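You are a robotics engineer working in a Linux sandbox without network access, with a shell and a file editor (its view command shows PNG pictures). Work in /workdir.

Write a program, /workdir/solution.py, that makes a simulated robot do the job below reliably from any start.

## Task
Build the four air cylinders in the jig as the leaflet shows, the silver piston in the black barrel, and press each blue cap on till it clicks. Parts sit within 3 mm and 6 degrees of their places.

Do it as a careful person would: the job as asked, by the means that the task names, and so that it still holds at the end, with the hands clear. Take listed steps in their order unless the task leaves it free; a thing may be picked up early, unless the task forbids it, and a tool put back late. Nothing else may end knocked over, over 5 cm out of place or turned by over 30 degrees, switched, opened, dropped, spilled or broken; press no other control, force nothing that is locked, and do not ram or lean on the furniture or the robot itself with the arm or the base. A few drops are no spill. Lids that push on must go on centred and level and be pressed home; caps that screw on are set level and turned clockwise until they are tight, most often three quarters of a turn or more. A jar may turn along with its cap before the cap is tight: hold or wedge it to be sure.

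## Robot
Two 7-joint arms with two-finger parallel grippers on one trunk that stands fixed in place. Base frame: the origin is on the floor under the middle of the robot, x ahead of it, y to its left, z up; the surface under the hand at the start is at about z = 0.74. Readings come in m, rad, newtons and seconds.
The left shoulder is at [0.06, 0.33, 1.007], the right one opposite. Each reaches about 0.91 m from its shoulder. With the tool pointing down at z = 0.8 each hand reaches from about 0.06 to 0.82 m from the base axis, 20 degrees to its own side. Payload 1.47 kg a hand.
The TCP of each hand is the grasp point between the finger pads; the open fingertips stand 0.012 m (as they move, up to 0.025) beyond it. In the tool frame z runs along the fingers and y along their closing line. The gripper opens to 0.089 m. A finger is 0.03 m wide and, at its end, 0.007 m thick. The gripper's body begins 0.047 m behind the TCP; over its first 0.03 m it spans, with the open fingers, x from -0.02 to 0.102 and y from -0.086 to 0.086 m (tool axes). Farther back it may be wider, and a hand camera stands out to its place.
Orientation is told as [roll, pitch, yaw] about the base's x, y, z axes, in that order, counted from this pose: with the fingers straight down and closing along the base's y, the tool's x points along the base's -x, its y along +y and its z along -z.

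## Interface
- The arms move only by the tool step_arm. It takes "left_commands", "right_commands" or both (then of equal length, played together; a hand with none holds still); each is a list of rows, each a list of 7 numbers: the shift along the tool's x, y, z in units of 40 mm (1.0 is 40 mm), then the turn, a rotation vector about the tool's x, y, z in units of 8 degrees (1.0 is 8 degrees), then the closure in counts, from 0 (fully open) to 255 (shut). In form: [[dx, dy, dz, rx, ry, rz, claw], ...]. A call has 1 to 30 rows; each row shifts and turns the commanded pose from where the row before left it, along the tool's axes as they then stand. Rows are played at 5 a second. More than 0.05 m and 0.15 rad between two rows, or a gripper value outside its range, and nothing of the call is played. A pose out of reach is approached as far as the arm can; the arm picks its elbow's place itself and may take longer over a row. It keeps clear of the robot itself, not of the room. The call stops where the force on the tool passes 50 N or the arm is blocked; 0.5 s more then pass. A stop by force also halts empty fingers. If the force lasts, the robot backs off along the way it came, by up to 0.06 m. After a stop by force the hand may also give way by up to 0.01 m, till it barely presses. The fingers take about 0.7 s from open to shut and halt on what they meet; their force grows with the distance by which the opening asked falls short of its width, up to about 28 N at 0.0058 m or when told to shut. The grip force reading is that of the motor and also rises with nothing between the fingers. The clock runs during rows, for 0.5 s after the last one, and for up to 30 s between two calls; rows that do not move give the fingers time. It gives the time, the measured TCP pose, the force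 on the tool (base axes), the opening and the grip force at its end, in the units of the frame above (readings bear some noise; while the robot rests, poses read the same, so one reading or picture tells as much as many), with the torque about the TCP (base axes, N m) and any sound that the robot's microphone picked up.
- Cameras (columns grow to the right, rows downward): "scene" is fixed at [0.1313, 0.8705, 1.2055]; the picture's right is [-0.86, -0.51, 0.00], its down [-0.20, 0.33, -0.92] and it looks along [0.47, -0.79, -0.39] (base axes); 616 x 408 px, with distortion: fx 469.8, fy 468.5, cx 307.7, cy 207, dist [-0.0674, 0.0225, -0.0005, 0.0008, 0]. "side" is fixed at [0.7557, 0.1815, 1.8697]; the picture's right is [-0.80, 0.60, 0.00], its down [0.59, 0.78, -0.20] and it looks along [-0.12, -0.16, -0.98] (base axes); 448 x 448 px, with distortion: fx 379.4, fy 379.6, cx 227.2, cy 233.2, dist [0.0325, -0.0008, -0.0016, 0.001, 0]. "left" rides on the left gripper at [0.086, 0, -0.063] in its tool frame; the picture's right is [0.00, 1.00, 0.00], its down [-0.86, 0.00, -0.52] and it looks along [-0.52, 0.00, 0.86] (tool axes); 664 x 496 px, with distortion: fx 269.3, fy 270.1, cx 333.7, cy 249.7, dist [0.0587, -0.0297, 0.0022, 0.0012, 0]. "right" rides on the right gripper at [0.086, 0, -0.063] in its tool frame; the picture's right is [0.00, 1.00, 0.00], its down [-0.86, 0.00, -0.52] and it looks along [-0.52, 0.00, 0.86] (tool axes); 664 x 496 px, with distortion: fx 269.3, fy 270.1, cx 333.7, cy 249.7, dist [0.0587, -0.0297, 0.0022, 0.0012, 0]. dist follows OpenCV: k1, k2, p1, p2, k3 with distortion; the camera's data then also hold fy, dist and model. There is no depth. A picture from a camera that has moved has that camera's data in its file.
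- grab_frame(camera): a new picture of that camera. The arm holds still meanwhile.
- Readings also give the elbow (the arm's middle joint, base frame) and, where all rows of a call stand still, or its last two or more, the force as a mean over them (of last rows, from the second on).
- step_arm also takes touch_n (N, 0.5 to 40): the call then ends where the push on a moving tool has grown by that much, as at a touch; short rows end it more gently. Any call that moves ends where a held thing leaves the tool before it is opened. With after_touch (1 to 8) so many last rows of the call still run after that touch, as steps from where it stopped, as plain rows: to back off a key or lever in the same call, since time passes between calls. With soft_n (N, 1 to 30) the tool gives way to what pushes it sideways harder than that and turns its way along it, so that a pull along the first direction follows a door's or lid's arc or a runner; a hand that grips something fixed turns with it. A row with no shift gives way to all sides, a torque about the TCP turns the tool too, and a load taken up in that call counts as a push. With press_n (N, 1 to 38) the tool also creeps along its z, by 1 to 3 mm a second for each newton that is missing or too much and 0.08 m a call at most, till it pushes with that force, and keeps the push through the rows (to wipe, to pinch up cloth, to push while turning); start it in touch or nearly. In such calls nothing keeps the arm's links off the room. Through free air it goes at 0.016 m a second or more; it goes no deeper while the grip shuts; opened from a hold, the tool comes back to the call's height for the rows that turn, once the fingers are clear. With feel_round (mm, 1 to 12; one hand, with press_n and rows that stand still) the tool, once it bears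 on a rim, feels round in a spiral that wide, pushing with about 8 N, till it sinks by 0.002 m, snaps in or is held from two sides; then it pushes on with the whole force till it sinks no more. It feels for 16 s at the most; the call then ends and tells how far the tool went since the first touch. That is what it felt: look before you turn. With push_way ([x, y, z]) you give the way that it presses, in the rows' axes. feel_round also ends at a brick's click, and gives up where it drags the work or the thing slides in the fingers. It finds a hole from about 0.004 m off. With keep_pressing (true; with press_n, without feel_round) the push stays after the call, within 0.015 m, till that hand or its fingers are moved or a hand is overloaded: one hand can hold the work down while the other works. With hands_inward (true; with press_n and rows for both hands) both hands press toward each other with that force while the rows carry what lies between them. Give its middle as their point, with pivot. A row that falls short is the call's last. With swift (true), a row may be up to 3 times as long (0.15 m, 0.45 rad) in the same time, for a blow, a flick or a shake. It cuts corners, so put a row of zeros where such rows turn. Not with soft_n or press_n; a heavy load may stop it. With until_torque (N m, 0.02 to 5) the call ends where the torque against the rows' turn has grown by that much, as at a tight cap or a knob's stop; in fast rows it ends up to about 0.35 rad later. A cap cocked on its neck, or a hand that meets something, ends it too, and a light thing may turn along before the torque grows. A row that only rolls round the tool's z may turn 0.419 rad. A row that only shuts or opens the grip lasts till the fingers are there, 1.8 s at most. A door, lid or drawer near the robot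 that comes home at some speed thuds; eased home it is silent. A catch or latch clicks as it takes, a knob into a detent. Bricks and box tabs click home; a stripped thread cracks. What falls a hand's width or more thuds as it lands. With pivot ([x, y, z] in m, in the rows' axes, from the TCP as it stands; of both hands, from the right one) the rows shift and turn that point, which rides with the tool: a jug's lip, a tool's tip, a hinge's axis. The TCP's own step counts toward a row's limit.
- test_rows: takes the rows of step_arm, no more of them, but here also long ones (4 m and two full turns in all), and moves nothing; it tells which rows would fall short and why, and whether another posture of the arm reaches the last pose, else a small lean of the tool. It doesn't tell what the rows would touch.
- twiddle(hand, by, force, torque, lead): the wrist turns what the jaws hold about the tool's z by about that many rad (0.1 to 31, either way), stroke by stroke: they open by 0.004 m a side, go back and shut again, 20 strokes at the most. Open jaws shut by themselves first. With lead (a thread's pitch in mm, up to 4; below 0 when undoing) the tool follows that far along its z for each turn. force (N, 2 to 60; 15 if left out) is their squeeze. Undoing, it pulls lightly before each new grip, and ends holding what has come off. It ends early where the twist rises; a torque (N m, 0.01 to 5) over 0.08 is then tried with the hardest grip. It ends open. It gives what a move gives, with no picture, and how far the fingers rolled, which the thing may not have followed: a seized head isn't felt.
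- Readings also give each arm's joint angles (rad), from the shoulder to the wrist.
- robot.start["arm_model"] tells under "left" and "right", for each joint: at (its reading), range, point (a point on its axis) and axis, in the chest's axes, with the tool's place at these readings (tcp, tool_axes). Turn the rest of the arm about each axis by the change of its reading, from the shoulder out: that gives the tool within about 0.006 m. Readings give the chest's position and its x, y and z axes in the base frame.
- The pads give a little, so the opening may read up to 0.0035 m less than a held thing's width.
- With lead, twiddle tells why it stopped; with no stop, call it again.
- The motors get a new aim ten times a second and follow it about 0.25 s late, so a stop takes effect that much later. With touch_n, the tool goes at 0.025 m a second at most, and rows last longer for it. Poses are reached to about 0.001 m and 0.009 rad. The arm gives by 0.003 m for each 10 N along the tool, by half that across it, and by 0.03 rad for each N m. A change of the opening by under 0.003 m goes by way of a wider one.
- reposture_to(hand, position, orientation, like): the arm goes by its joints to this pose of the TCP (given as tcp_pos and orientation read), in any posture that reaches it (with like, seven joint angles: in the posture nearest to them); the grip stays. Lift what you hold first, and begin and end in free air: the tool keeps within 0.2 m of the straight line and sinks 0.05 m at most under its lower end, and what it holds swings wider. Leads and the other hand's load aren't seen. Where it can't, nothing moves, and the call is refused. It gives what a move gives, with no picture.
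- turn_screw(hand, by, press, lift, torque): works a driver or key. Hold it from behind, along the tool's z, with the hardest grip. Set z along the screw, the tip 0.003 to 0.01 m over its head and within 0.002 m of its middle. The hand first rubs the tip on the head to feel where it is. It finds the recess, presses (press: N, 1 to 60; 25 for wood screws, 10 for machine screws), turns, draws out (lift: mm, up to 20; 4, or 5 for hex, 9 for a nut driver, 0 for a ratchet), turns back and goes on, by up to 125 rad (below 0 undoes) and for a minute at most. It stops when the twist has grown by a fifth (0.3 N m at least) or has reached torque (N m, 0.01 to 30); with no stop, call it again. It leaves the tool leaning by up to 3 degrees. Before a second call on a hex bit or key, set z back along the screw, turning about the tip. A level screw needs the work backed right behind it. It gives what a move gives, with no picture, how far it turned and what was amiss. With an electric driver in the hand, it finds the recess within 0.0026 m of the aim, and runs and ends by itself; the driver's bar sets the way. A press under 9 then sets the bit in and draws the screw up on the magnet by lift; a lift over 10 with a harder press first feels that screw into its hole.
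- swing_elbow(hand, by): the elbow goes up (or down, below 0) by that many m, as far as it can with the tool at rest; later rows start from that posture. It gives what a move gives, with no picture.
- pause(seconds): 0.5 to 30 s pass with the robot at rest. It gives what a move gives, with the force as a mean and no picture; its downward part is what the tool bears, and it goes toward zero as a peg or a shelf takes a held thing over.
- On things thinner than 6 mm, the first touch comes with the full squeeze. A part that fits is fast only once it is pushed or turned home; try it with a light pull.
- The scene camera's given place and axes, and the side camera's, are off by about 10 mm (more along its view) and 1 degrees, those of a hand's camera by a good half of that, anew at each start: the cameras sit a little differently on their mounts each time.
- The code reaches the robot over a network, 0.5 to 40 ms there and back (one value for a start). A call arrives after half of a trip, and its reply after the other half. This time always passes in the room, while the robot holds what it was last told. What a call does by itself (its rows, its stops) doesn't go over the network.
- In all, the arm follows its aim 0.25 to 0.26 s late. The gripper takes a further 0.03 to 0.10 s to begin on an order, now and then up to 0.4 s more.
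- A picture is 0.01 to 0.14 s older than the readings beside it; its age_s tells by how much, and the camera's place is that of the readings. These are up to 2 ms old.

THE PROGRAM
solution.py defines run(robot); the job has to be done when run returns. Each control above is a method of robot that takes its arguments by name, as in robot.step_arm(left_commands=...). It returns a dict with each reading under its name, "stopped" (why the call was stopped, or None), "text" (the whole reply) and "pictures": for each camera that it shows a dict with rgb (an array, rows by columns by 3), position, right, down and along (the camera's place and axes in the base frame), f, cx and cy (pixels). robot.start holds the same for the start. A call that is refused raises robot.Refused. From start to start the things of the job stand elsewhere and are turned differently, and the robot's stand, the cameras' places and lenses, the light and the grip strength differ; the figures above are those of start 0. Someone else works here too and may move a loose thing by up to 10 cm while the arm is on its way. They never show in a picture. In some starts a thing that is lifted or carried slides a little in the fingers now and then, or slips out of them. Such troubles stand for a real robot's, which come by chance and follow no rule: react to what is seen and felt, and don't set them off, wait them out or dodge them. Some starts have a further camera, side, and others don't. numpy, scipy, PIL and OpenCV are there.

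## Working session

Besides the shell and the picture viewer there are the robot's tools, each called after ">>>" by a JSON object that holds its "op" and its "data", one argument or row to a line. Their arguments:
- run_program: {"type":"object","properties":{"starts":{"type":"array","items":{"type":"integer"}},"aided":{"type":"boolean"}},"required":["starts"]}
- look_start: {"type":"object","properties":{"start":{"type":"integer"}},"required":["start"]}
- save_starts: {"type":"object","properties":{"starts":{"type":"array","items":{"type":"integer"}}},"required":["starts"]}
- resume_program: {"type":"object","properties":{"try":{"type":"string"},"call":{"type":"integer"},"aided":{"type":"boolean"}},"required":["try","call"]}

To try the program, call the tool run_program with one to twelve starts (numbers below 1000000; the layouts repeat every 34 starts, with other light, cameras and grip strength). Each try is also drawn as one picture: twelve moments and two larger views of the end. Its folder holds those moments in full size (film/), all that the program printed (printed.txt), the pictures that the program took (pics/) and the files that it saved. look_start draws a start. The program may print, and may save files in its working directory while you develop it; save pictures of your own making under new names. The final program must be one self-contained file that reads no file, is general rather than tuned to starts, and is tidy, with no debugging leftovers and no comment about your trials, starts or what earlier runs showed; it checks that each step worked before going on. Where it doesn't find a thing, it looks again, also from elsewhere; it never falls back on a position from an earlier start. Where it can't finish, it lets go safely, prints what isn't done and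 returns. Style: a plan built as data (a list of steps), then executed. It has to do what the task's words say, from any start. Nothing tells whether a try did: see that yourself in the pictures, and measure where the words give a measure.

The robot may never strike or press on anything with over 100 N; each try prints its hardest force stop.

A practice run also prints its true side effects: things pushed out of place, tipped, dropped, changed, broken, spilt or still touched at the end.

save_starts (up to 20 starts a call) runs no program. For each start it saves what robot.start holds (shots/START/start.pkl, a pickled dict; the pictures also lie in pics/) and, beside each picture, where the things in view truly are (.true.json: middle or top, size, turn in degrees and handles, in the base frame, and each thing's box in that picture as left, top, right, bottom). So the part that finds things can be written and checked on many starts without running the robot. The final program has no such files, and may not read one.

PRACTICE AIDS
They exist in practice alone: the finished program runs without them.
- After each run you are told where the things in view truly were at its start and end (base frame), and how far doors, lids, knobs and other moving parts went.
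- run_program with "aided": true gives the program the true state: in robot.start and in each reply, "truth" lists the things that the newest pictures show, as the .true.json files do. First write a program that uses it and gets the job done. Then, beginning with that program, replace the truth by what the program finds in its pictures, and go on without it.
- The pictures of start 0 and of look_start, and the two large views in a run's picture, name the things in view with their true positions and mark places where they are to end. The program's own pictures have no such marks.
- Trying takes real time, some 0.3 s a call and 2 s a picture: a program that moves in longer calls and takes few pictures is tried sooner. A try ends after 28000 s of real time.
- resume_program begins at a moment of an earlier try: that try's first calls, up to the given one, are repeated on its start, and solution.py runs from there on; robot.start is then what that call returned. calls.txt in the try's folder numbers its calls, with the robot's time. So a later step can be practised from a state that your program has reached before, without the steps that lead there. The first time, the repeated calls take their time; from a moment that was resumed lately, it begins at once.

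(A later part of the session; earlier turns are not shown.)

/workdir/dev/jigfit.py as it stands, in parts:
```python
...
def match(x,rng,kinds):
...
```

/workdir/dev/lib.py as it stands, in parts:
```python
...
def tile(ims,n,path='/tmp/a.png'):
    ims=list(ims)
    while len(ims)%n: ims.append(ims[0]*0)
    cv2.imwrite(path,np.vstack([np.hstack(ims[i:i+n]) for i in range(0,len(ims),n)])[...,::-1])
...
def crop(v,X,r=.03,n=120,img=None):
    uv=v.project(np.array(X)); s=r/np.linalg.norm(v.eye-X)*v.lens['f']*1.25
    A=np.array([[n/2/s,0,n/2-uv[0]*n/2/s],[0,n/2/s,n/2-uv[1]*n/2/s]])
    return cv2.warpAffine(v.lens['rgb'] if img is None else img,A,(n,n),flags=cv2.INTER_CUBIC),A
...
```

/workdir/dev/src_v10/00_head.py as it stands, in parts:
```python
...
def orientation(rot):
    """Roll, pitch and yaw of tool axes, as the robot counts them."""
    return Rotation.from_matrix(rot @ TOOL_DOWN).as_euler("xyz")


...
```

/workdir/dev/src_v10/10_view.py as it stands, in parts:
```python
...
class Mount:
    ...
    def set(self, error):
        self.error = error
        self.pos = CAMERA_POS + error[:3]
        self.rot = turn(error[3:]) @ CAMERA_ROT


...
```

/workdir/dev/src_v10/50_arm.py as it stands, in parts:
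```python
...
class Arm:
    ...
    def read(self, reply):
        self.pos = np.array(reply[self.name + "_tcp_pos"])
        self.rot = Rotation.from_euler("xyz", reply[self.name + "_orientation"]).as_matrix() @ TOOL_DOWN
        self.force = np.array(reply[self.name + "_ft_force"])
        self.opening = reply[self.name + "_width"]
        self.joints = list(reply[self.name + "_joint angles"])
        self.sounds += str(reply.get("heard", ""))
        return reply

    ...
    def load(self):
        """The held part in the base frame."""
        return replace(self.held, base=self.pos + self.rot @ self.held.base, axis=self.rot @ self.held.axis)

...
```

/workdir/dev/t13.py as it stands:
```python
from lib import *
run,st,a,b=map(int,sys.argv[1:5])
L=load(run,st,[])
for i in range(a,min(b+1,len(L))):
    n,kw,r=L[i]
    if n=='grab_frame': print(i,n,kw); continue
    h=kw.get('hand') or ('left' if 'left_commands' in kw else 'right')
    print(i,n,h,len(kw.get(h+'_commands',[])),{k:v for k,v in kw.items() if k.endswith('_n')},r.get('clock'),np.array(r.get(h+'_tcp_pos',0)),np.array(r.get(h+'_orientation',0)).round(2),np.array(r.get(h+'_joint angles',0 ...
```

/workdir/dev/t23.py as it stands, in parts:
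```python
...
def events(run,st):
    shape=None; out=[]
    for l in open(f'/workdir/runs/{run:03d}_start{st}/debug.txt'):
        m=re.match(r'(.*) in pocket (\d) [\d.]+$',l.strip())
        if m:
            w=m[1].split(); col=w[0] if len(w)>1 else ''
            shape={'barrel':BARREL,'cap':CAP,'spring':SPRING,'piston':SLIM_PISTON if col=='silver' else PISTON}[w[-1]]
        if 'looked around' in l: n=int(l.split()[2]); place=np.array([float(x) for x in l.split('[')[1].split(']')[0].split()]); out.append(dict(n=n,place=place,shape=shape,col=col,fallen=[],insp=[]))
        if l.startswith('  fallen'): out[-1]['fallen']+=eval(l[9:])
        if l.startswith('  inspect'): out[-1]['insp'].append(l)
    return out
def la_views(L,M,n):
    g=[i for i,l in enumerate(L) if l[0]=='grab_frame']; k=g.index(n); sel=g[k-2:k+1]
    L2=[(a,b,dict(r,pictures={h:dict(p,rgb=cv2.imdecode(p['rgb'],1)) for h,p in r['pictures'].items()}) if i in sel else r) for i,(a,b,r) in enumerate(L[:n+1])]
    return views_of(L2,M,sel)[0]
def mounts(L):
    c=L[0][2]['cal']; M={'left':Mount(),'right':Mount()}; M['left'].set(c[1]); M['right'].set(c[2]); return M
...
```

>>> {"op": "run_program", "data": {
  "starts": [20,22,23,24,25,28,29,30,32,33,3,26]
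}}

```text
start 20: the program ran to its end; ended at 805 s after 340 calls; force stops 0; side effects: none; picture: runs/011_start20/film.png
truly, at the start (base frame, m): cylinder barrel middle [0.708, 0.014, 0.757], turned -92.0 degrees; piston rod middle [0.403, -0.09, 0.764], turned -119.0 degrees; return spring middle [0.662, 0.103, 0.75], turned -148.0 degrees; cylinder barrel middle [0.707, -0.075, 0.757], turned -104.0 degrees; piston rod middle [0.75, 0.103, 0.764], turned -166.0 degrees; return spring middle [0.696, -0.485, 0.75], turned 50.0 degrees; cylinder barrel middle [0.448, 0.004, 0.757], turned 58.0 degrees; piston rod middle [0.652, -0.018, 0.764], turned 73.0 degrees; return spring middle [0.757, 0.302, 0.75], turned 75.0 degrees; cylinder barrel middle [0.718, -0.202, 0.757], turned 120.0 degrees; piston rod middle [0.684, 0.203, 0.768], turned -127.0 degrees; return spring middle [0.396, -0.506, 0.75], turned 95.0 degrees; end cap middle [0.377, 0.221, 0.746], turned 8.0 degrees; end cap middle [0.573, -0.276, 0.75], turned 175.0 degrees; end cap middle [0.551, 0.364, 0.75], turned -19.0 degrees; end cap middle [0.642, -0.529, 0.746], turned -18.0 degrees
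truly, at the end (base frame, m): cylinder barrel middle [0.708, 0.014, 0.757], turned -92.0 degrees; piston rod middle [0.568, -0.016, 0.781], turned -124.0 degrees; return spring middle [0.568, -0.017, 0.773], turned -91.0 degrees; cylinder barrel middle [0.568, -0.017, 0.769], turned -102.0 degrees; piston rod middle [0.75, 0.103, 0.764], turned -166.0 degrees; return spring middle [0.696, -0.485, 0.75], turned 50.0 degrees; cylinder barrel middle [0.442, 0.004, 0.757], turned 65.0 degrees; piston rod middle [0.652, -0.018, 0.764], turned 73.0 degrees; return spring middle [0.757, 0.302, 0.75], turned 75.0 degrees; cylinder barrel middle [0.718, -0.202, 0.757], turned 120.0 degrees; piston rod middle [0.684, 0.203, 0.768], turned -127.0 degrees; return spring middle [0.396, -0.506, 0.75], turned 95.0 degrees; end cap middle [0.377, 0.221, 0.746], turned 8.0 degrees; end cap middle [0.568, -0.017, 0.79], turned -130.0 degrees; end cap middle [0.551, 0.364, 0.75], turned -19.0 degrees; end cap middle [0.642, -0.529, 0.746], turned -18.0 degrees
All four cylinders are built.

start 22: the program ran to its end; ended at 788 s after 333 calls; force stops 0; side effects: none; picture: runs/011_start22/film.png
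truly, at the start (base frame, m): cylinder barrel middle [0.736, -0.158, 0.757], turned 100.0 degrees; piston rod middle [0.665, -0.406, 0.768], turned -43.0 degrees; return spring middle [0.74, 0.122, 0.754], turned 127.0 degrees; cylinder barrel middle [0.655, -0.237, 0.757], turned -171.0 degrees; piston rod middle [0.745, 0.19, 0.768], turned 65.0 degrees; return spring middle [0.426, -0.347, 0.75], turned -141.0 degrees; cylinder barrel middle [0.722, 0.024, 0.757], turned -23.0 degrees; piston rod middle [0.473, -0.207, 0.764], turned 91.0 degrees; return spring middle [0.434, 0.043, 0.75], turned -171.0 degrees; cylinder barrel middle [0.646, -0.47, 0.761], turned -16.0 degrees; piston rod middle [0.562, 0.262, 0.768], turned -22.0 degrees; return spring middle [0.636, -0.041, 0.75], turned 170.0 degrees; end cap middle [0.707, -0.073, 0.746], turned -15.0 degrees; end cap middle [0.385, -0.265, 0.746], turned -176.0 degrees; end cap middle [0.662, 0.408, 0.746], turned -99.0 degrees; end cap middle [0.609, -0.399, 0.75], turned -171.0 degrees
truly, at the end (base frame, m): cylinder barrel middle [0.568, -0.002, 0.769], turned 59.0 degrees; piston rod middle [0.665, -0.406, 0.768], turned -43.0 degrees; return spring middle [0.74, 0.122, 0.754], turned 127.0 degrees; cylinder barrel middle [0.655, -0.237, 0.757], turned -171.0 degrees; piston rod middle [0.745, 0.19, 0.768], turned 65.0 degrees; return spring middle [0.426, -0.347, 0.75], turned -141.0 degrees; cylinder barrel middle [0.722, 0.024, 0.757], turned -23.0 degrees; piston rod middle [0.473, -0.207, 0.764], turned 91.0 degrees; return spring middle [0.568, -0.002, 0.773], turned -55.0 degrees; cylinder barrel middle [0.646, -0.47, 0.761], turned -16.0 degrees; piston rod middle [0.568, -0.002, 0.781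], turned -112.0 degrees; return spring middle [0.636, -0.041, 0.75], turned 170.0 degrees; end cap middle [0.707, -0.073, 0.746], turned -15.0 degrees; end cap middle [0.568, -0.002, 0.79], turned -60.0 degrees; end cap middle [0.662, 0.408, 0.746], turned -99.0 degrees; end cap middle [0.609, -0.399, 0.75], turned -171.0 degrees
All four cylinders are built.

start 23: the simulator could not run this start; take another

start 24: the program ran to its end; ended at 1105 s after 464 calls; force stops 0; side effects: none; picture: runs/011_start24/film.png
truly, at the start (base frame, m): cylinder barrel middle [0.426, -0.003, 0.757], turned -56.0 degrees; piston rod middle [0.709, -0.272, 0.768], turned 27.0 degrees; return spring middle [0.63, 0.355, 0.754], turned -25.0 degrees; cylinder barrel middle [0.418, -0.171, 0.757], turned -24.0 degrees; piston rod middle [0.91, 0.34, 0.764], turned -57.0 degrees; return spring middle [0.693, -0.078, 0.75], turned -58.0 degrees; cylinder barrel middle [0.369, 0.166, 0.757], turned 44.0 degrees; piston rod middle [0.574, -0.49, 0.764], turned 121.0 degrees; return spring middle [0.492, 0.175, 0.75], turned -93.0 degrees; cylinder barrel middle [0.735, -0.13, 0.757], turned -18.0 degrees; piston rod middle [0.417, 0.069, 0.764], turned 23.0 degrees; return spring middle [0.627, -0.077, 0.75], turned -52.0 degrees; end cap middle [0.73, 0.492, 0.746], turned 11.0 degrees; end cap middle [0.544, -0.251, 0.75], turned -106.0 degrees; end cap middle [0.675, 0.171, 0.746], turned 56.0 degrees; end cap middle [0.615, -0.34, 0.75], turned -24.0 degrees
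truly, at the end (base frame, m): cylinder barrel middle [0.569, -0.099, 0.769], turned 17.0 degrees; piston rod middle [0.569, -0.098, 0.781], turned -139.0 degrees; return spring middle [0.63, 0.355, 0.754], turned -25.0 degrees; cylinder barrel middle [0.418, -0.171, 0.757], turned -24.0 degrees; piston rod middle [0.91, 0.34, 0.764], turned -57.0 degrees; return spring middle [0.569, -0.097, 0.773], turned -88.0 degrees; cylinder barrel middle [0.369, 0.166, 0.757], turned 44.0 degrees; piston rod middle [0.574, -0.49, 0.764], turned 121.0 degrees; return spring middle [0.492, 0.175, 0.75], turned -93.0 degrees; cylinder barrel middle [0.735, -0.13, 0.757], turned -18.0 degrees; piston rod middle [0.417, 0.069, 0.764], turned 23.0 degrees; return spring middle [0.627, -0.077, 0.75], turned -52.0 degrees; end cap middle [0.73, 0.492, 0.746], turned 11.0 degrees; end cap middle [0.569, -0.099, 0.79], turned -58.0 degrees; end cap middle [0.675, 0.171, 0.746], turned 56.0 degrees; end cap middle [0.615, -0.34, 0.75], turned -24.0 degrees
All four cylinders are built.

start 25: the program ran to its end; ended at 1427 s after 595 calls; force stops 0; side effects: none; picture: runs/011_start25/film.png
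truly, at the start (base frame, m): cylinder barrel middle [0.693, 0.016, 0.757], turned -92.0 degrees; piston rod middle [0.522, -0.053, 0.764], turned -160.0 degrees; return spring middle [0.789, 0.381, 0.75], turned 143.0 degrees; cylinder barrel middle [0.666, -0.436, 0.761], turned -51.0 degrees; piston rod middle [0.483, 0.121, 0.764], turned 163.0 degrees; return spring middle [0.893, -0.252, 0.75], turned -142.0 degrees; cylinder barrel middle [0.716, 0.173, 0.761], turned -174.0 degrees; piston rod middle [0.675, -0.354, 0.768], turned -27.0 degrees; return spring middle [0.76, 0.201, 0.754], turned -91.0 degrees; cylinder barrel middle [0.756, -0.15, 0.757], turned 68.0 degrees; piston rod middle [0.515, 0.225, 0.764], turned 69.0 degrees; return spring middle [0.683, -0.515, 0.75], turned -109.0 degrees; end cap middle [0.694, 0.269, 0.75], turned -17.0 degrees; end cap middle [0.858, -0.527, 0.746], turned 167.0 degrees; end cap middle [0.601, 0.428, 0.746], turned 62.0 degrees; end cap middle [0.432, -0.34, 0.746], turned 147.0 degrees
truly, at the end (base frame, m): cylinder barrel middle [0.619, 0.049, 0.769], turned 161.0 degrees; piston rod middle [0.619, 0.049, 0.781], turned -76.0 degrees; return spring middle [0.789, 0.381, 0.75], turned 143.0 degrees; cylinder barrel middle [0.666, -0.436, 0.761], turned -51.0 degrees; piston rod middle [0.483, 0.121, 0.764], turned 163.0 degrees; return spring middle [0.893, -0.252, 0.75], turned -142.0 degrees; cylinder barrel middle [0.716, 0.173, 0.761], turned -174.0 degrees; piston rod middle [0.675, -0.354, 0.768], turned -27.0 degrees; return spring middle [0.76, 0.201, 0.754], turned -91.0 degrees; cylinder barrel middle [0.756, -0.15, 0.757], turned 68.0 degrees; piston rod middle [0.514, 0.226, 0.764],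 turned 67.0 degrees; return spring middle [0.618, 0.049, 0.773], turned 129.0 degrees; end cap middle [0.619, 0.049, 0.79], turned -163.0 degrees; end cap middle [0.858, -0.527, 0.746], turned 167.0 degrees; end cap middle [0.601, 0.428, 0.746], turned 62.0 degrees; end cap middle [0.432, -0.34, 0.746], turned 147.0 degrees
All four cylinders are built.

start 28: the program ran to its end; ended at 1848 s after 745 calls; force stops 0; side effects: none; picture: runs/011_start28/film.png
truly, at the start (base frame, m): cylinder barrel middle [0.683, -0.132, 0.757], turned -57.0 degrees; piston rod middle [0.781, -0.399, 0.764], turned 103.0 degrees; return spring middle [0.706, -0.066, 0.75], turned 150.0 degrees; cylinder barrel middle [0.851, -0.325, 0.757], turned 97.0 degrees; piston rod middle [0.468, -0.014, 0.764], turned 42.0 degrees; return spring middle [0.444, -0.419, 0.75], turned -40.0 degrees; cylinder barrel middle [0.435, 0.189, 0.757], turned -10.0 degrees; piston rod middle [0.668, -0.2, 0.764], turned -91.0 degrees; return spring middle [0.781, 0.231, 0.75], turned 125.0 degrees; cylinder barrel middle [0.673, -0.525, 0.757], turned -42.0 degrees; piston rod middle [0.62, 0.293, 0.768], turned 102.0 degrees; return spring middle [0.462, -0.328, 0.75], turned -123.0 degrees; end cap middle [0.589, 0.418, 0.746], turned -139.0 degrees; end cap middle [0.618, -0.338, 0.75], turned 128.0 degrees; end cap middle [0.603, 0.181, 0.75], turned 3.0 degrees; end cap middle [0.354, -0.451, 0.746], turned 124.0 degrees
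truly, at the end (base frame, m): cylinder barrel middle [0.683, -0.132, 0.757], turned -57.0 degrees; piston rod middle [0.781, -0.399, 0.764], turned 103.0 degrees; return spring middle [0.706, -0.066, 0.75], turned 150.0 degrees; cylinder barrel middle [0.569, -0.017, 0.769], turned -63.0 degrees; piston rod middle [0.569, -0.016, 0.781], turned -68.0 degrees; return spring middle [0.444, -0.419, 0.75], turned -40.0 degrees; cylinder barrel middle [0.435, 0.189, 0.757], turned -10.0 degrees; piston rod middle [0.668, -0.2, 0.764], turned -91.0 degrees; return spring middle [0.781, 0.231, 0.75], turned 125.0 degrees; cylinder barrel middle [0.673, -0.525, 0.757], turned -42.0 degrees; piston rod middle [0.62, 0.293, 0.768], turned 102.0 degrees; end cap middle [0.589, 0.418, 0.746], turned -139.0 degrees; end cap middle [0.618, -0.338, 0.75], turned 128.0 degrees; end cap middle [0.569, -0.017, 0.79], turned 165.0 degrees; end cap middle [0.354, -0.451, 0.746], turned 124.0 degrees; kitting tray middle [0.618, -0.36, 0.746], turned -90.0 degrees
All four cylinders are built.

start 29: the simulator could not run this start; take another

start 30: the program ran to its end; ended at 1109 s after 436 calls; force stops 0; side effects: none; picture: runs/011_start30/film.png
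truly, at the start (base frame, m): cylinder barrel middle [0.727, -0.125, 0.757], turned 115.0 degrees; piston rod middle [0.602, -0.412, 0.768], turned -69.0 degrees; return spring middle [0.422, 0.213, 0.75], turned 142.0 degrees; cylinder barrel middle [0.336, -0.4, 0.757], turned 159.0 degrees; piston rod middle [0.875, 0.184, 0.764], turned -61.0 degrees; return spring middle [0.765, -0.245, 0.75], turned 101.0 degrees; cylinder barrel middle [0.468, 0.432, 0.757], turned 166.0 degrees; piston rod middle [0.803, -0.336, 0.764], turned -20.0 degrees; return spring middle [0.635, 0.216, 0.754], turned 24.0 degrees; cylinder barrel middle [0.659, -0.191, 0.757], turned -63.0 degrees; piston rod middle [0.603, 0.344, 0.768], turned -55.0 degrees; return spring middle [0.435, -0.472, 0.75], turned 51.0 degrees; end cap middle [0.404, 0.087, 0.746], turned 2.0 degrees; end cap middle [0.657, -0.082, 0.746], turned -145.0 degrees; end cap middle [0.677, 0.074, 0.746], turned 103.0 degrees; end cap middle [0.775, -0.522, 0.746], turned 63.0 degrees
truly, at the end (base frame, m): cylinder barrel middle [0.727, -0.125, 0.757], turned 115.0 degrees; piston rod middle [0.602, -0.412, 0.768], turned -69.0 degrees; return spring middle [0.422, 0.213, 0.75], turned 142.0 degrees; cylinder barrel middle [0.336, -0.4, 0.757], turned 159.0 degrees; piston rod middle [0.875, 0.184, 0.764], turned -61.0 degrees; return spring middle [0.765, -0.245, 0.75], turned 101.0 degrees; cylinder barrel middle [0.569, -0.083, 0.769], turned 178.0 degrees; piston rod middle [0.569, -0.084, 0.781], turned -64.0 degrees; return spring middle [0.569, -0.084, 0.773], turned 162.0 degrees; cylinder barrel middle [0.659, -0.191, 0.757], turned -63.0 degrees; piston rod middle [0.603, 0.344, 0.768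], turned -55.0 degrees; return spring middle [0.435, -0.472, 0.75], turned 51.0 degrees; end cap middle [0.404, 0.087, 0.746], turned 2.0 degrees; end cap middle [0.657, -0.082, 0.746], turned -145.0 degrees; end cap middle [0.569, -0.083, 0.79], turned 24.0 degrees; end cap middle [0.775, -0.522, 0.746], turned 63.0 degrees
All four cylinders are built.

start 32: the program ran to its end; ended at 739 s after 301 calls; force stops 0; side effects: none; picture: runs/011_start32/film.png
truly, at the start (base frame, m): cylinder barrel middle [0.661, 0.087, 0.757], turned -152.0 degrees; piston rod middle [0.68, 0.007, 0.764], turned 100.0 degrees; return spring middle [0.464, 0.332, 0.75], turned 70.0 degrees; cylinder barrel middle [0.578, -0.257, 0.761], turned -100.0 degrees; piston rod middle [0.459, 0.484, 0.764], turned -145.0 degrees; return spring middle [0.824, -0.341, 0.75], turned -31.0 degrees; cylinder barrel middle [0.459, 0.239, 0.757], turned -33.0 degrees; piston rod middle [0.635, -0.427, 0.764], turned 18.0 degrees; return spring middle [0.671, 0.418, 0.754], turned 101.0 degrees; cylinder barrel middle [0.674, -0.276, 0.761], turned -140.0 degrees; piston rod middle [0.667, 0.36, 0.768], turned -154.0 degrees; return spring middle [0.741, -0.01, 0.75], turned -31.0 degrees; end cap middle [0.845, 0.449, 0.746], turned -76.0 degrees; end cap middle [0.455, -0.09, 0.746], turned 15.0 degrees; end cap middle [0.549, 0.548, 0.746], turned 12.0 degrees; end cap middle [0.362, -0.138, 0.746], turned 55.0 degrees
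truly, at the end (base frame, m): cylinder barrel middle [0.569, 0.149, 0.769], turned 56.0 degrees; piston rod middle [0.68, 0.007, 0.764], turned 100.0 degrees; return spring middle [0.571, 0.148, 0.773], turned 33.0 degrees; cylinder barrel middle [0.578, -0.257, 0.761], turned -100.0 degrees; piston rod middle [0.459, 0.484, 0.764], turned -145.0 degrees; return spring middle [0.824, -0.341, 0.75], turned -31.0 degrees; cylinder barrel middle [0.459, 0.239, 0.757], turned -33.0 degrees; piston rod middle [0.635, -0.427, 0.764], turned 18.0 degrees; return spring middle [0.671, 0.418, 0.754], turned 101.0 degrees; cylinder barrel middle [0.674, -0.276, 0.761], turned -140.0 degrees; piston rod middle [0.57, 0.149, 0.781], turned -165.0 degrees; return spring middle [0.741, -0.01, 0.75], turned -31.0 degrees; end cap middle [0.845, 0.449, 0.746], turned -76.0 degrees; end cap middle [0.569, 0.149, 0.79], turned 66.0 degrees; end cap middle [0.549, 0.548, 0.746], turned 12.0 degrees; end cap middle [0.362, -0.138, 0.746], turned 55.0 degrees
All four cylinders are built.

start 33: the program ran to its end; ended at 879 s after 367 calls; force stops 0; side effects: none; picture: runs/011_start33/film.png
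truly, at the start (base frame, m): cylinder barrel middle [0.363, 0.25, 0.757], turned -29.0 degrees; piston rod middle [0.686, 0.151, 0.764], turned -143.0 degrees; return spring middle [0.448, -0.051, 0.75], turned 175.0 degrees; cylinder barrel middle [0.673, -0.09, 0.757], turned -50.0 degrees; piston rod middle [0.442, 0.12, 0.764], turned -41.0 degrees; return spring middle [0.703, -0.434, 0.75], turned 104.0 degrees; cylinder barrel middle [0.528, 0.354, 0.761], turned -117.0 degrees; piston rod middle [0.334, -0.197, 0.764], turned 26.0 degrees; return spring middle [0.861, 0.41, 0.75], turned -21.0 degrees; cylinder barrel middle [0.561, -0.35, 0.761], turned 156.0 degrees; piston rod middle [0.623, 0.41, 0.768], turned -111.0 degrees; return spring middle [0.665, -0.227, 0.754], turned -33.0 degrees; end cap middle [0.665, 0.054, 0.746], turned 128.0 degrees; end cap middle [0.424, -0.302, 0.746], turned 10.0 degrees; end cap middle [0.523, 0.518, 0.746], turned -176.0 degrees; end cap middle [0.882, -0.215, 0.746], turned 137.0 degrees
truly, at the end (base frame, m): cylinder barrel middle [0.363, 0.25, 0.757], turned -29.0 degrees; piston rod middle [0.686, 0.151, 0.764], turned -143.0 degrees; return spring middle [0.566, 0.017, 0.773], turned 128.0 degrees; cylinder barrel middle [0.673, -0.09, 0.757], turned -50.0 degrees; piston rod middle [0.442, 0.12, 0.764], turned -41.0 degrees; return spring middle [0.703, -0.434, 0.75], turned 104.0 degrees; cylinder barrel middle [0.568, 0.017, 0.769], turned 38.0 degrees; piston rod middle [0.567, 0.017, 0.781], turned 14.0 degrees; return spring middle [0.861, 0.41, 0.75], turned -21.0 degrees; cylinder barrel middle [0.561, -0.35, 0.761], turned 156.0 degrees; piston rod middle [0.623, 0.41, 0.768], turned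 -111.0 degrees; return spring middle [0.665, -0.227, 0.754], turned -33.0 degrees; end cap middle [0.568, 0.017, 0.79], turned 108.0 degrees; end cap middle [0.424, -0.302, 0.746], turned 10.0 degrees; end cap middle [0.523, 0.518, 0.746], turned -176.0 degrees; end cap middle [0.882, -0.215, 0.746], turned 137.0 degrees
All four cylinders are built.

start 3: the simulator could not run this start; take another

start 26: the program did not end by itself; ended at 66 s after 47 calls; force stops 0; side effects: none; picture: runs/011_start26/film.png
truly, at the start (base frame, m): cylinder barrel middle [0.568, 0.199, 0.761], turned 163.0 degrees; piston rod middle [0.74, -0.471, 0.768], turned 178.0 degrees; return spring middle [0.687, 0.055, 0.75], turned -54.0 degrees; cylinder barrel middle [0.736, -0.086, 0.757], turned 167.0 degrees; piston rod middle [0.43, 0.076, 0.764], turned 160.0 degrees; return spring middle [0.739, -0.32, 0.754], turned -91.0 degrees; cylinder barrel middle [0.733, -0.01, 0.757], turned -24.0 degrees; piston rod middle [0.391, -0.36, 0.764], turned 67.0 degrees; return spring middle [0.624, 0.317, 0.754], turned 140.0 degrees; cylinder barrel middle [0.426, -0.13, 0.757], turned 51.0 degrees; piston rod middle [0.642, 0.255, 0.768], turned 59.0 degrees; return spring middle [0.693, -0.475, 0.754], turned 44.0 degrees; end cap middle [0.636, 0.095, 0.746], turned -84.0 degrees; end cap middle [0.546, -0.219, 0.749], turned -67.0 degrees; end cap middle [0.561, 0.282, 0.75], turned -28.0 degrees; end cap middle [0.639, -0.386, 0.75], turned 67.0 degrees
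truly, at the end (base frame, m): cylinder barrel middle [0.568, 0.199, 0.761], turned 163.0 degrees; piston rod middle [0.74, -0.471, 0.768], turned 178.0 degrees; return spring middle [0.687, 0.055, 0.75], turned -54.0 degrees; cylinder barrel middle [0.736, -0.086, 0.757], turned 167.0 degrees; piston rod middle [0.43, 0.076, 0.764], turned 160.0 degrees; return spring middle [0.739, -0.32, 0.754], turned -91.0 degrees; cylinder barrel middle [0.733, -0.01, 0.757], turned -24.0 degrees; piston rod middle [0.391, -0.36, 0.764], turned 67.0 degrees; return spring middle [0.624, 0.317, 0.754], turned 140.0 degrees; cylinder barrel middle [0.426, -0.13, 0.757], turned 51.0 degrees; piston rod middle [0.642, 0.255, 0.768], turned 59.0 degrees; return spring middle [0.693, -0.475, 0.754], turned 44.0 degrees; end cap middle [0.636, 0.095, 0.746], turned -84.0 degrees; end cap middle [0.546, -0.219, 0.749], turned -67.0 degrees; end cap middle [0.561, 0.282, 0.75], turned -28.0 degrees; end cap middle [0.639, -0.386, 0.75], turned 67.0 degrees
```

```bash
cd /workdir/runs; ls -la 011_start26 011_start23 011_start29 011_start3 2>&1 | head -40; tail -5 011_start26/calls.txt; cat 011_start26/printed.txt | tail; cat 011_start26/debug.txt | tail -3; cat ../dev/rec.py
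```

```text
011_start23:
total 96
drwxr-xr-x  4 agent agent  4096 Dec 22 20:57 .
drwxr-xr-x 56 agent agent  4096 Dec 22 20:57 ..
drwxr-xr-x  2 agent agent  4096 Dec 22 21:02 .link
-rw-r--r--  1 agent agent     0 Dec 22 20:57 debug.txt
drwxr-xr-x  2 agent agent  4096 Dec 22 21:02 pics
-rw-r--r--  1 agent agent     0 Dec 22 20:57 printed.txt
-rw-r--r--  1 agent agent 81250 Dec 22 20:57 solution.py

011_start26:
total 1424
drwxr-xr-x  4 agent agent    4096 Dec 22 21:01 .
drwxr-xr-x 56 agent agent    4096 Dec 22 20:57 ..
-rw-r--r--  1 agent agent     945 Jan  1  1970 calls.txt
-rw-r--r--  1 agent agent       0 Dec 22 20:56 debug.txt
drwxr-xr-x  2 agent agent    4096 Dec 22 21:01 film
-rw-r--r--  1 agent agent 1354288 Jan  1  1970 film.png
drwxr-xr-x  2 agent agent    4096 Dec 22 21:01 pics
-rw-r--r--  1 agent agent       0 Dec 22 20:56 printed.txt
-rw-r--r--  1 agent agent   81250 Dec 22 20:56 solution.py

011_start29:
total 96
drwxr-xr-x  4 agent agent  4096 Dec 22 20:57 .
drwxr-xr-x 56 agent agent  4096 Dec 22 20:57 ..
drwxr-xr-x  2 agent agent  4096 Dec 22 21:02 .link
-rw-r--r--  1 agent agent     0 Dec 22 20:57 debug.txt
drwxr-xr-x  2 agent agent  4096 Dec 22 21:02 pics
-rw-r--r--  1 agent agent     0 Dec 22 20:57 printed.txt
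-rw-r--r--  1 agent agent 81250 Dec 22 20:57 solution.py

011_start3:
total 96
drwxr-xr-x  4 agent agent  4096 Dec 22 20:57 .
drwxr-xr-x 56 agent agent  4096 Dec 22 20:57 ..
drwxr-xr-x  2 agent agent  4096 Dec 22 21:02 .link
-rw-r--r--  1 agent agent     0 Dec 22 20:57 debug.txt
drwxr-xr-x  2 agent agent  4096 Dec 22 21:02 pics
-rw-r--r--  1 agent agent     0 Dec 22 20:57 printed.txt
43 61.5 s grab_frame
44 63.7 s step_arm
45 63.7 s grab_frame
46 66.1 s step_arm
47 66.1 s grab_frame


import pickle, time, traceback
class Recorder:
    def __init__(self, robot):
        self._r=robot; self.start=robot.start; self.Refused=robot.Refused; self.log=[('start',{},self._pack(robot.start))]; self.n=0; self.clock=0; self.builder=None
    def _pack(self,r):
        r=dict(r); r['pictures']={c:{**p,'rgb':cv2.imencode('.png',p['rgb'])[1]} for c,p in r.get('pictures',{}).items()}
        return r
    def mark(self,**kw): self.log[-1][2].update(kw)
    def __getattr__(self,name):
        f=getattr(self._r,name)
        def call(**kw):
            self.n+=1
            try: r=f(**kw)
            except self.Refused as e:
                self.log.append((name,kw,{'refused':str(e)})); print('REFUSED',self.n,name,e); raise
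            self.log.append((name,kw,self._pack(r))); self.last=r; self.clock=r.get('clock',self.clock)
            return r
        return call
    def save(self):
        b=self.builder
        if b and b.jig: self.log[0][2]['cal']=((*b.jig.pos[:2],b.jig.yaw),b.arms[0].mount.error,b.arms[1].mount.error)
        pickle.dump(self.log,open('log.pkl','wb'))
```

```bash
cd /workdir/dev; cat > sm2.py <<'E'
import sys,re,glob
for d in sorted(glob.glob(f'/workdir/runs/{int(sys.argv[1]):03d}_start*')):
    if len(sys.argv)>2 and d.split('start')[1] not in sys.argv[2:]: continue
    o=[]; started=False
    for l in open(d+'/debug.txt'):
        w=l.split()
        if not w: continue
        m=re.match(r'(.*) in pocket (\d) [\d.]+$',l.strip())
        if m: started=True; o.append('\n  '+m[1].split()[-1][:3]+m[2]+':'); continue
        if not started: continue
        br=re.findall(r'\[([^\]]*)\]',l)
        if w[0]=='INJECT': o.append('INJ-'+w[1])
        elif w[0]=='looked': o.append('L'+w[2])
        elif w[0]=='hover': o.append(f'h{w[1]}(t{w[-3]},c{w[-1]})' if float(w[-1])>2.5 else 'h')
        elif w[0]=='set': o.append(f'set(az{br[1].split()[2]},dz{br[0].split()[2]})')
        elif w[0]=='down': o.append('dn'+br[0].split()[2]+('!' if 'snap' in l else ''))
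        elif w[0]=='seated': o.append('s'+w[2])
        elif w[0]=='forgot': o.append('forgot-'+w[2])
        elif w[0] in('touched','press','Not','Traceback','REFUSED','repose'): o.append(l.strip()[:70])
        elif ': ' in l and 'pocket' in l: o.append('<'+l.split(': ',1)[1].strip()[:45]+'>') if 'dropped' not in l else 0
    print('==',d.split('/')[-1],re.sub(r'\n  \w+:( (?=\n)|$)','',' '.join(o)))
E
python3 sm2.py 11
```

```text
== 011_start20 
  bar2: h INJ-jig L78 h83(t-0.57,c6.5) set(az0.99,dz-1.3) L109 h dn0. s0.88 
  pis2: h INJ-jig s1.25 
  spr2: h INJ-jig s0.18 s0.22 L183 h192(t-0.08,c17.7) <there is no room to grip the silver spring> L204 h213(t-0.01,c5.6) set(az0.99,dz-2.1) L241 h dn-0.4 s1.09 
  cap2: h INJ-rim L292 h set(az1.,dz-2.1) L319 h dn-0.1! s0.98 
== 011_start22 
  bar1: h INJ-rim L78 h83(t-0.07,c4.8) set(az0.93,dz-0.5) L105 h dn0. s0.98 
  pis1: h INJ-jig s0.01 s0.03 L156 h163(t-0.42,c6.1) set(az0.97,dz1.5) L187 h dn-0.3 s1.01 
  spr1: h INJ-rim L238 h dn-0.7 s1.03 
  cap1: h INJ-topple L283 h288(t-0.64,c17.3) set(az0.2,dz-1.2) L312 h dn0.! s0.97 
== 011_start23 
== 011_start24 
  bar4: h INJ-rim L74 h79(t-0.64,c15.4) set(az0.2,dz-1.3) L103 h110(t-0.57,c2.8) set(az1.,dz-0.5) L134 h <the fingers missed the red barrel> L159 h dn0. s1.03 
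  pis4: h INJ-rim L208 h211(t-0.41,c5.7) touched 213 [ 0.8 -0.   3.1] <the hand met something over the black piston> L225 h228(t-0.04,c7.0) set(az0.81,dz-1.2) L252 h dn-0.2 s1.05 
  spr4: h INJ-jig s0.28 s0.21 L301 h306(t-0.06,c3.5) set(az1.,dz-0.7) L328 h337(t-0.29,c3.6) set(az0.99,dz-1.3) L359 h368(t-0.61,c2.9) set(az1.,dz-1.1) L392 h dn-1. s1.06 
  cap4: h INJ-rim L445 h dn0.1! s0.99
== 011_start25 
  bar1: h <stopped in row 11 (left hand): the held thing> L73 h82(t-0.41,c6.6) set(az1.,dz-0.1) L106 h INJ-rim L139 h142(t-0.32,c14.7) set(az0.32,dz-0.1) L164 h173(t-0.57,c2.7) set(az1.,dz0.) L195 h dn-0.2 s1.01 
  pis1: h INJ-rim L238 h243(t-0.14,c6.8) set(az0.88,dz-0.4) L265 h dn-0.2 s1.07 
  spr1: h INJ-jig s0.28 s0.21 L324 h333(t0.09,c8.2) set(az0.88,dz-1.3) L355 h364(t-0.47,c4.3) set(az1.,dz-1.2) L386 h391(t-0.3,c3.7) set(az0.99,dz-1.) L413 h422(t-0.29,c3.5) set(az0.99,dz-1.1) L444 h449(t0.04,c3.5) set(az0.97,dz-1.2) L471 h dn-0.3 s1.09 
  cap1: h INJ-rim L518 h set(az1.,dz-1.4) L545 h550(t-0.64,c17.1) set(az0.2,dz-1.5) L572 h dn0.2! s0.96 
== 011_start26 
== 011_start28 
  bar2: h56(t0.75,c5.2) <the fingers missed the silver barrel> L72 h77(t0.86,c20.6) set(az-0.08,dz0.9) L99 h104(t-0.57,c2.6) set(az1.,dz-0.) L126 h INJ-rim L155 h160(t-0.61,c16.3) set(az0.2,dz-2.4) L182 h191(t-0.23,c4.3) set(az0.97,dz15.9) <the silver barrel slipped out> L213 h222(t-0.54,c2.6) set(az1.,dz-0.5) L244 h249(t-0.64,c16.3) set(az0.2,dz0.7) L271 h280(t-0.57,c2.7) set(az1.,dz-1.4) L302 h311(t-0.64,c16.4) <stopped in row 9 (left hand): the held thing > L330 h335(t-0.61,c16.2) set(az0.2,dz-0.3) L357 h362(t1.11,c4.9) set(az1.,dz-0.3) L384 h393(t-0.64,c16.4) set(az0.2,dz-0.9) L415 h420(t-0.57,c5.1) set(az1.,dz0.3) L442 h dn0.1 s0.93 
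  pis2: h INJ-jig s0.1 s-0.03 L491 h500(t-0.05,c6.8) set(az0.81,dz-0.8) L524 h dn0. s1.19 
  spr2: h INJ-jig L573 h582(t-0.03,c3.4) set(az1.,dz-0.5) L606 h dn-0.9 s1.09 
  cap2: h INJ-jig s0.38 s0.36 L655 h664(t-0.45,c7.3) set(az1.,dz0.6) L688 h set(az1.,dz-4.6) L722 h dn-0.3! s0.95 
== 011_start29 
== 011_start3 
== 011_start30 
  bar3: h INJ-topple L78 h83(t-0.45,c4.2) set(az1.,dz-0.9) L105 h dn0. s0.92 
  pis3: h set(az1.,dz-0.2) h INJ-topple L179 h188(t-0.44,c4.4) set(az0.99,dz2.7) L212 h dn0. s1.31 
  spr3: h INJ-topple L267 h276(t-0.31,c4.8) set(az0.99,dz-1.4) L300 h309(t-0.09,c3.9) set(az0.97,dz-1.2) L331 h dn-0.4 s1.02 
  cap3: h INJ-jig L382 h389(t-0.64,c17.4) set(az0.2,dz-1.3) L413 h dn0.! s0.9 
== 011_start32 
  bar1: h INJ-jig L76 h83(t-0.57,c2.9) set(az1.,dz-1.2) L107 h112(t-0.64,c16.3) set(az0.2,dz-0.5) L136 h139(t-0.45,c3.4) set(az1.,dz-1.) L161 h dn-0.1 s1.03 
  pis1: h INJ-topple L210 h dn-0. s1.08 
  spr1: h INJ-jig s1.07 
  cap1: h INJ-topple L282 h dn0.1! s0.94 
== 011_start33 
  bar3: h INJ-rim L76 h81(t-0.52,c15.7) set(az0.08,dz-1.3) L103 h110(t-0.57,c2.7) set(az1.,dz0.9) L132 h dn-0.2 s0.92 
  pis3: h INJ-topple L183 h188(t-0.47,c4.4) set(az0.99,dz2.3) L212 h dn0.1 s1.24 
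  spr3: h INJ-topple L261 h266(t-0.13,c3.1) set(az1.,dz-1.3) L288 h297(t-0.2,c3.1) set(az1.,dz-1.3) L319 h dn-1.3 s1.09 
  cap3: h INJ-jig s0.89 press 364 8 [0.  0.1 1. ] [-1.3  0.1  0.5] snap 
```

```bash
cd /workdir/dev; grep -A12 'hover 56 ' ../runs/011_start28/debug.txt | grep -v doubt| cut -c1-170; python3 t13.py 11 28 55 61 | cut -c1-220; grep -A16 'around 134 ' ../runs/011_start24/debug.txt | grep -v 'doubt\|inspect' | cut -c1-170; cat > t28.py <<'E'
from t23 import *
ims=[]
for run,st,ns in eval(sys.argv[1]):
    L=load(run,st,[]); M=mounts(L)
    for e in events(run,st):
        if e['n'] in ns:
            V=la_views(L,M,e['n']); p=e['place']
            if e['fallen']: p=np.array(e['fallen'][0][2]); print(e['n'],e['fallen'][:2])
            for l in e['insp'][:2]: print(e['n'],l.rstrip())
            for v in V:
                im=crop(v,p,float(sys.argv[2]),100)[0].copy(); cv2.putText(im,f"{st}:{e['n']}",(2,12),0,.4,(255,255,0)); ims.append(im)
tile(ims,12)
E
sed -i "s/eval(l\[9:\])/eval(l[l.index('['):])/" t23.py; python3 t28.py "[(11,24,[328,359,392]),(11,25,[355,386,413,444,471]),(11,30,[300,331]),(11,33,[288,319])]" .022
```

```text
 hover 56 right silver barrel silver [1.12 0.99 0.87] 1.32 [-0.4  0.3  0. ] tilt 0.75 cost 5.2
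  gripped [-0.1 -0.1 -0.5] 0.0 [ 0.6 -0.5 -0.7]
silver barrel in pocket 2: the fingers missed the silver barrel
  at 60 [ 0.8427 -0.3333  0.7838] 0.0552 
  looked around 72 [ 0.852 -0.325  0.757]
found silver barrel [ 0.9022 -0.3411  0.74  ] 0.77 [0.85 0.86 0.71]
  inspect silver barrel 0.78 0.93 [ 0.9025 -0.3408  0.7569] [-0.03 -0.   -1.  ]
  inspect silver barrel 0.78 0.85 [ 0.9022 -0.3411  0.7573] [-0.03 -0.03  1.  ]
  inspect silver barrel 0.78 0.65 [ 0.9027 -0.3431  0.7564] [ 0.97 -0.16 -0.17]
 hover 77 right silver barrel silver [0.79 0.68 0.6 ] 1.31 [-0.3  0.   0. ] tilt 0.86 cost 20.6
  gripped [ 0.5  0.7 -0.7] 0.04 [-0.5 -0.6 -0.1]
55 reposture_to right 0 {} 85.6 [ 0.8442 -0.3336  0.844 ] [-0.    0.75 -2.35] [-0.15  1.01  0.05  1.07  0.84  0.75 -1.46] [0.2, 1.0, 0.0] 0.0887   
56 grab_frame {'camera': 'right'}
57 step_arm right 4 {} 87.5 [ 0.8432 -0.3332  0.8436] [-0.    0.75 -2.36] [-0.14  1.    0.05  1.09  0.84  0.74 -1.46] [0.0, -0.3, -0.8] 0.0561   
58 step_arm right 13 {'touch_n': 5} 90.6 [ 0.8427 -0.3334  0.7838] [-0.    0.75 -2.36] [-0.16  1.11  0.09  1.06  0.87  0.67 -1.54] [-0.3, -0.8, 0.3] 0.0561   
59 step_arm right 1 {} 91.7 [ 0.8427 -0.3334  0.7838] [-0.    0.75 -2.36] [-0.16  1.11  0.09  1.06  0.87  0.67 -1.54] [0.6, -0.5, -0.7] 0.0   
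60 step_arm right 1 {} 92.8 [ 0.8427 -0.3333  0.7838] [-0.    0.75 -2.36] [-0.16  1.11  0.09  1.06  0.87  0.67 -1.54] [-0.2, 0.2, 0.3] 0.0552   
61 step_arm right 12 {} 95.9 [ 0.6681 -0.3339  0.8547] [ 0.    0.   -2.36] [ 0.18  0.58 -0.23  1.58  0.15  1.   -0.88] [0.4, 1.1, 0.0] 0.0889   
  looked around 134 [ 0.369 -0.019  0.757]
found red barrel [ 0.3685 -0.0192  0.74  ] 1.1 [0.47 0.11 0.12]
 hover 143 left red barrel red [0.46 0.13 0.12] 1.1 [-0.3  0.   0. ] tilt 0.0 cost 0.4
  gripped [-0.4 -0.3 -0.6] 0.0 [ 0.  -1.3  0.3]
red barrel in pocket 4: the fingers missed the red barrel
  at 147 [ 0.3686 -0.0189  0.7797] 0.0551 
  looked around 159 [ 0.369 -0.019  0.757]
found red barrel [0.346  0.0501 0.74  ] 1.13 [0.51 0.18 0.14]
 hover 164 left red barrel red [0.5  0.19 0.16] 1.1 [0.3 0.3 0. ] tilt 0.0 cost 0.4
328   inspect silver spring 1.01 1.44 [ 0.3682 -0.0231  0.7475] [ 0.28 -0.96  0.07]
328   inspect silver spring 1.01 1.44 [ 0.3682 -0.0231  0.7475] [-0.28  0.96 -0.07]
359   inspect silver spring 0.81 1.12 [ 0.3519 -0.0079  0.7475] [-0.79  0.61 -0.03]
359   inspect silver spring 0.81 1.11 [ 0.3519 -0.0079  0.7475] [ 0.79 -0.61  0.03]
392   inspect black spring 1.37 1.37 [ 0.3673 -0.0196  0.7495] [0. 0. 1.]
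392   inspect black spring 1.37 1.26 [ 0.3673 -0.0196  0.7496] [-0.85  0.5  -0.14]
355   inspect silver spring 0.92 1.25 [ 0.4195 -0.0081  0.7457] [-0.23 -0.97  0.1 ]
355   inspect silver spring 0.92 1.25 [ 0.4195 -0.0081  0.7457] [ 0.23  0.97 -0.1 ]
386   inspect silver spring 0.88 1.24 [0.4121 0.0182 0.7454] [ 0.26 -0.93  0.27]
386   inspect silver spring 0.88 1.24 [0.4121 0.0182 0.7461] [-0.2   0.97 -0.17]
413   inspect silver spring 0.91 1.22 [ 0.4206 -0.0216  0.7468] [-0.32  0.95  0.03]
413   inspect silver spring 0.91 1.22 [ 0.4206 -0.0216  0.7468] [ 0.32 -0.95 -0.03]
444   inspect silver spring 0.97 1.3 [ 0.4162 -0.0425  0.7472] [0.04 0.97 0.23]
444   inspect silver spring 0.97 1.29 [ 0.4162 -0.0425  0.7472] [-0.04 -0.99 -0.1 ]
471   inspect black spring 1.25 1.26 [ 0.4171 -0.0217  0.7488] [ 0.03 -0.03  1.  ]
471   inspect black spring 1.25 1.14 [ 0.4178 -0.0228  0.7489] [-0.85  0.52  0.03]
300   inspect silver spring 0.89 1.13 [ 0.3441 -0.0003  0.7468] [-0.85  0.51  0.1 ]
300   inspect silver spring 0.89 1.13 [ 0.3441 -0.0003  0.7468] [ 0.85 -0.51 -0.1 ]
331   inspect black spring 1.43 1.45 [ 0.3688 -0.0233  0.7485] [0.   0.03 1.  ]
331   inspect black spring 1.43 1.24 [ 0.3688 -0.0237  0.7499] [-0.38  0.91  0.17]
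288   inspect silver spring 0.86 1.18 [0.3739 0.0092 0.7447] [-0.32  0.94 -0.1 ]
288   inspect silver spring 0.86 1.18 [0.3742 0.0082 0.745 ] [ 0.32 -0.87  0.37]
319   inspect black spring 1.36 1.37 [0.3647 0.0232 0.7498] [-0.03 -0.07  1.  ]
319   inspect black spring 1.36 1.23 [0.3644 0.0235 0.7492] [-0.16  0.99 -0.03]
```

View /tmp/a.png

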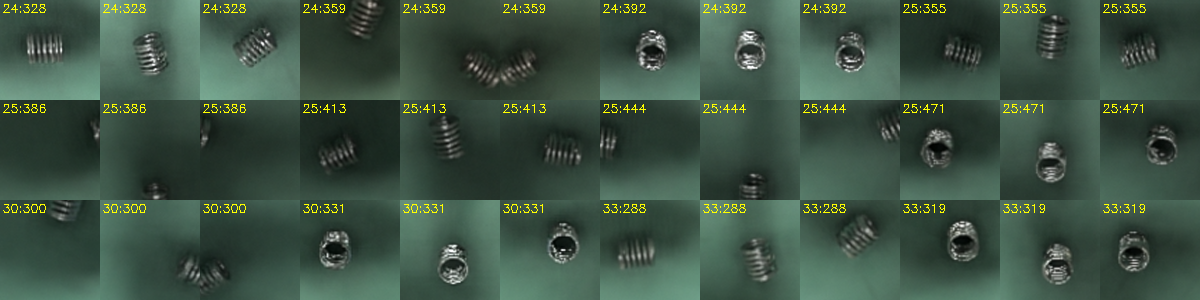

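```bash
cd /workdir/dev; cat > t29.py <<'E'
from t23 import *
ims=[]
for run,st,ns in [(11,24,[328,359,392]),(11,25,[355,386,413,444,471]),(11,30,[300,331]),(11,33,[288,319])]:
    L=load(run,st,[]); M=mounts(L); g=[i for i,l in enumerate(L) if l[0]=='grab_frame']
    for n in ns:
        V=la_views(L,M,g[g.index(n)-3]); h=V[-1].h; r=L[V[-1].n+1][2]
        print(st,n,'pick tilt',orientation(V[1].tool_axes).round(2),'z',V[1].tool_pos[2],'down',r[h+'_orientation'],r[h+'_tcp_pos'][2],r[h+'_width'],r[h+'_ft_force'],r['stopped'][30:110])
        for v in V[1:]:
            im=crop(v,v.tool_pos+v.tool_axes@[0,0,.016],.025,150)[0].copy(); cv2.putText(im,f"{st}:{n}",(2,12),0,.4,(255,255,0)); ims.append(im)
tile(ims,8)
E
python3 t29.py
```

```text
24 328 pick tilt [-0.01 -0.06 -1.02] z 0.8218 down [0.004, 0.876, -1.302] 0.7782 0.0172 [-0.4, -0.4, 0.5] : the force on the tool changed by as much as was asked; the commanded pose now 
24 359 pick tilt [ 0.   -0.29  1.84] z 0.7701 down [0.002, 1.134, 2.359] 0.7643 0.0172 [-0.1, 0.2, 0.8]  the force on the tool changed by as much as was asked; the commanded pose now l
24 392 pick tilt [ 0.   -0.61 -0.65] z 0.7707 down [0.001, 1.0, -2.094] 0.7664 0.0172 [-0.1, -0.5, 0.5] : the force on the tool changed by as much as was asked; the commanded pose now 
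25 355 pick tilt [-0.    0.09 -2.75] z 0.767 down [0.002, 1.128, -1.571] 0.7643 0.017 [-0.4, -0.6, 0.9] : the force on the tool changed by as much as was asked; the commanded pose now 
25 386 pick tilt [ 0.   -0.47  1.35] z 0.7714 down [-0.003, 0.901, 1.827] 0.7675 0.0169 [-0.5, -0.7, 1.1]  the force on the tool changed by as much as was asked; the commanded pose now l
25 413 pick tilt [-0.   -0.3   1.84] z 0.7702 down [0.0, 0.899, 1.835] 0.7677 0.0171 [1.4, 0.2, 0.3]  the force on the tool changed by as much as was asked; the commanded pose now l
25 444 pick tilt [ 0.   -0.28 -1.25] z 0.7691 down [0.0, 1.131, -1.567] 0.7645 0.017 [0.2, -0.2, 0.0] : the force on the tool changed by as much as was asked; the commanded pose now 
25 471 pick tilt [ 0.    0.04 -1.61] z 0.7663 down [0.004, 1.126, -1.567] 0.7644 0.0174 [-0.3, -0.2, 0.2] : the force on the tool changed by as much as was asked; the commanded pose now 
30 300 pick tilt [ 0.   -0.32  0.63] z 0.7687 down [0.002, 1.131, 2.618] 0.7642 0.0172 [0.0, -0.5, 1.2]  the force on the tool changed by as much as was asked; the commanded pose now l
30 331 pick tilt [-0.   -0.09 -0.53] z 0.7669 down [0.0, 1.126, -1.313] 0.7644 0.017 [1.1, -0.5, 0.4] : the force on the tool changed by as much as was asked; the commanded pose now 
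33 288 pick tilt [-0.   -0.13 -1.73] z 0.7692 down [0.001, 0.995, -1.309] 0.7663 0.0169 [0.6, -0.6, 0.7] : the force on the tool changed by as much as was asked; the commanded pose now 
33 319 pick tilt [ 0.   -0.21  1.98] z 0.7678 down [0.0, 0.998, 2.094] 0.7662 0.0174 [-0.7, 1.2, 2.0]  the force on the tool changed by as much as was asked; the commanded pose now l
```

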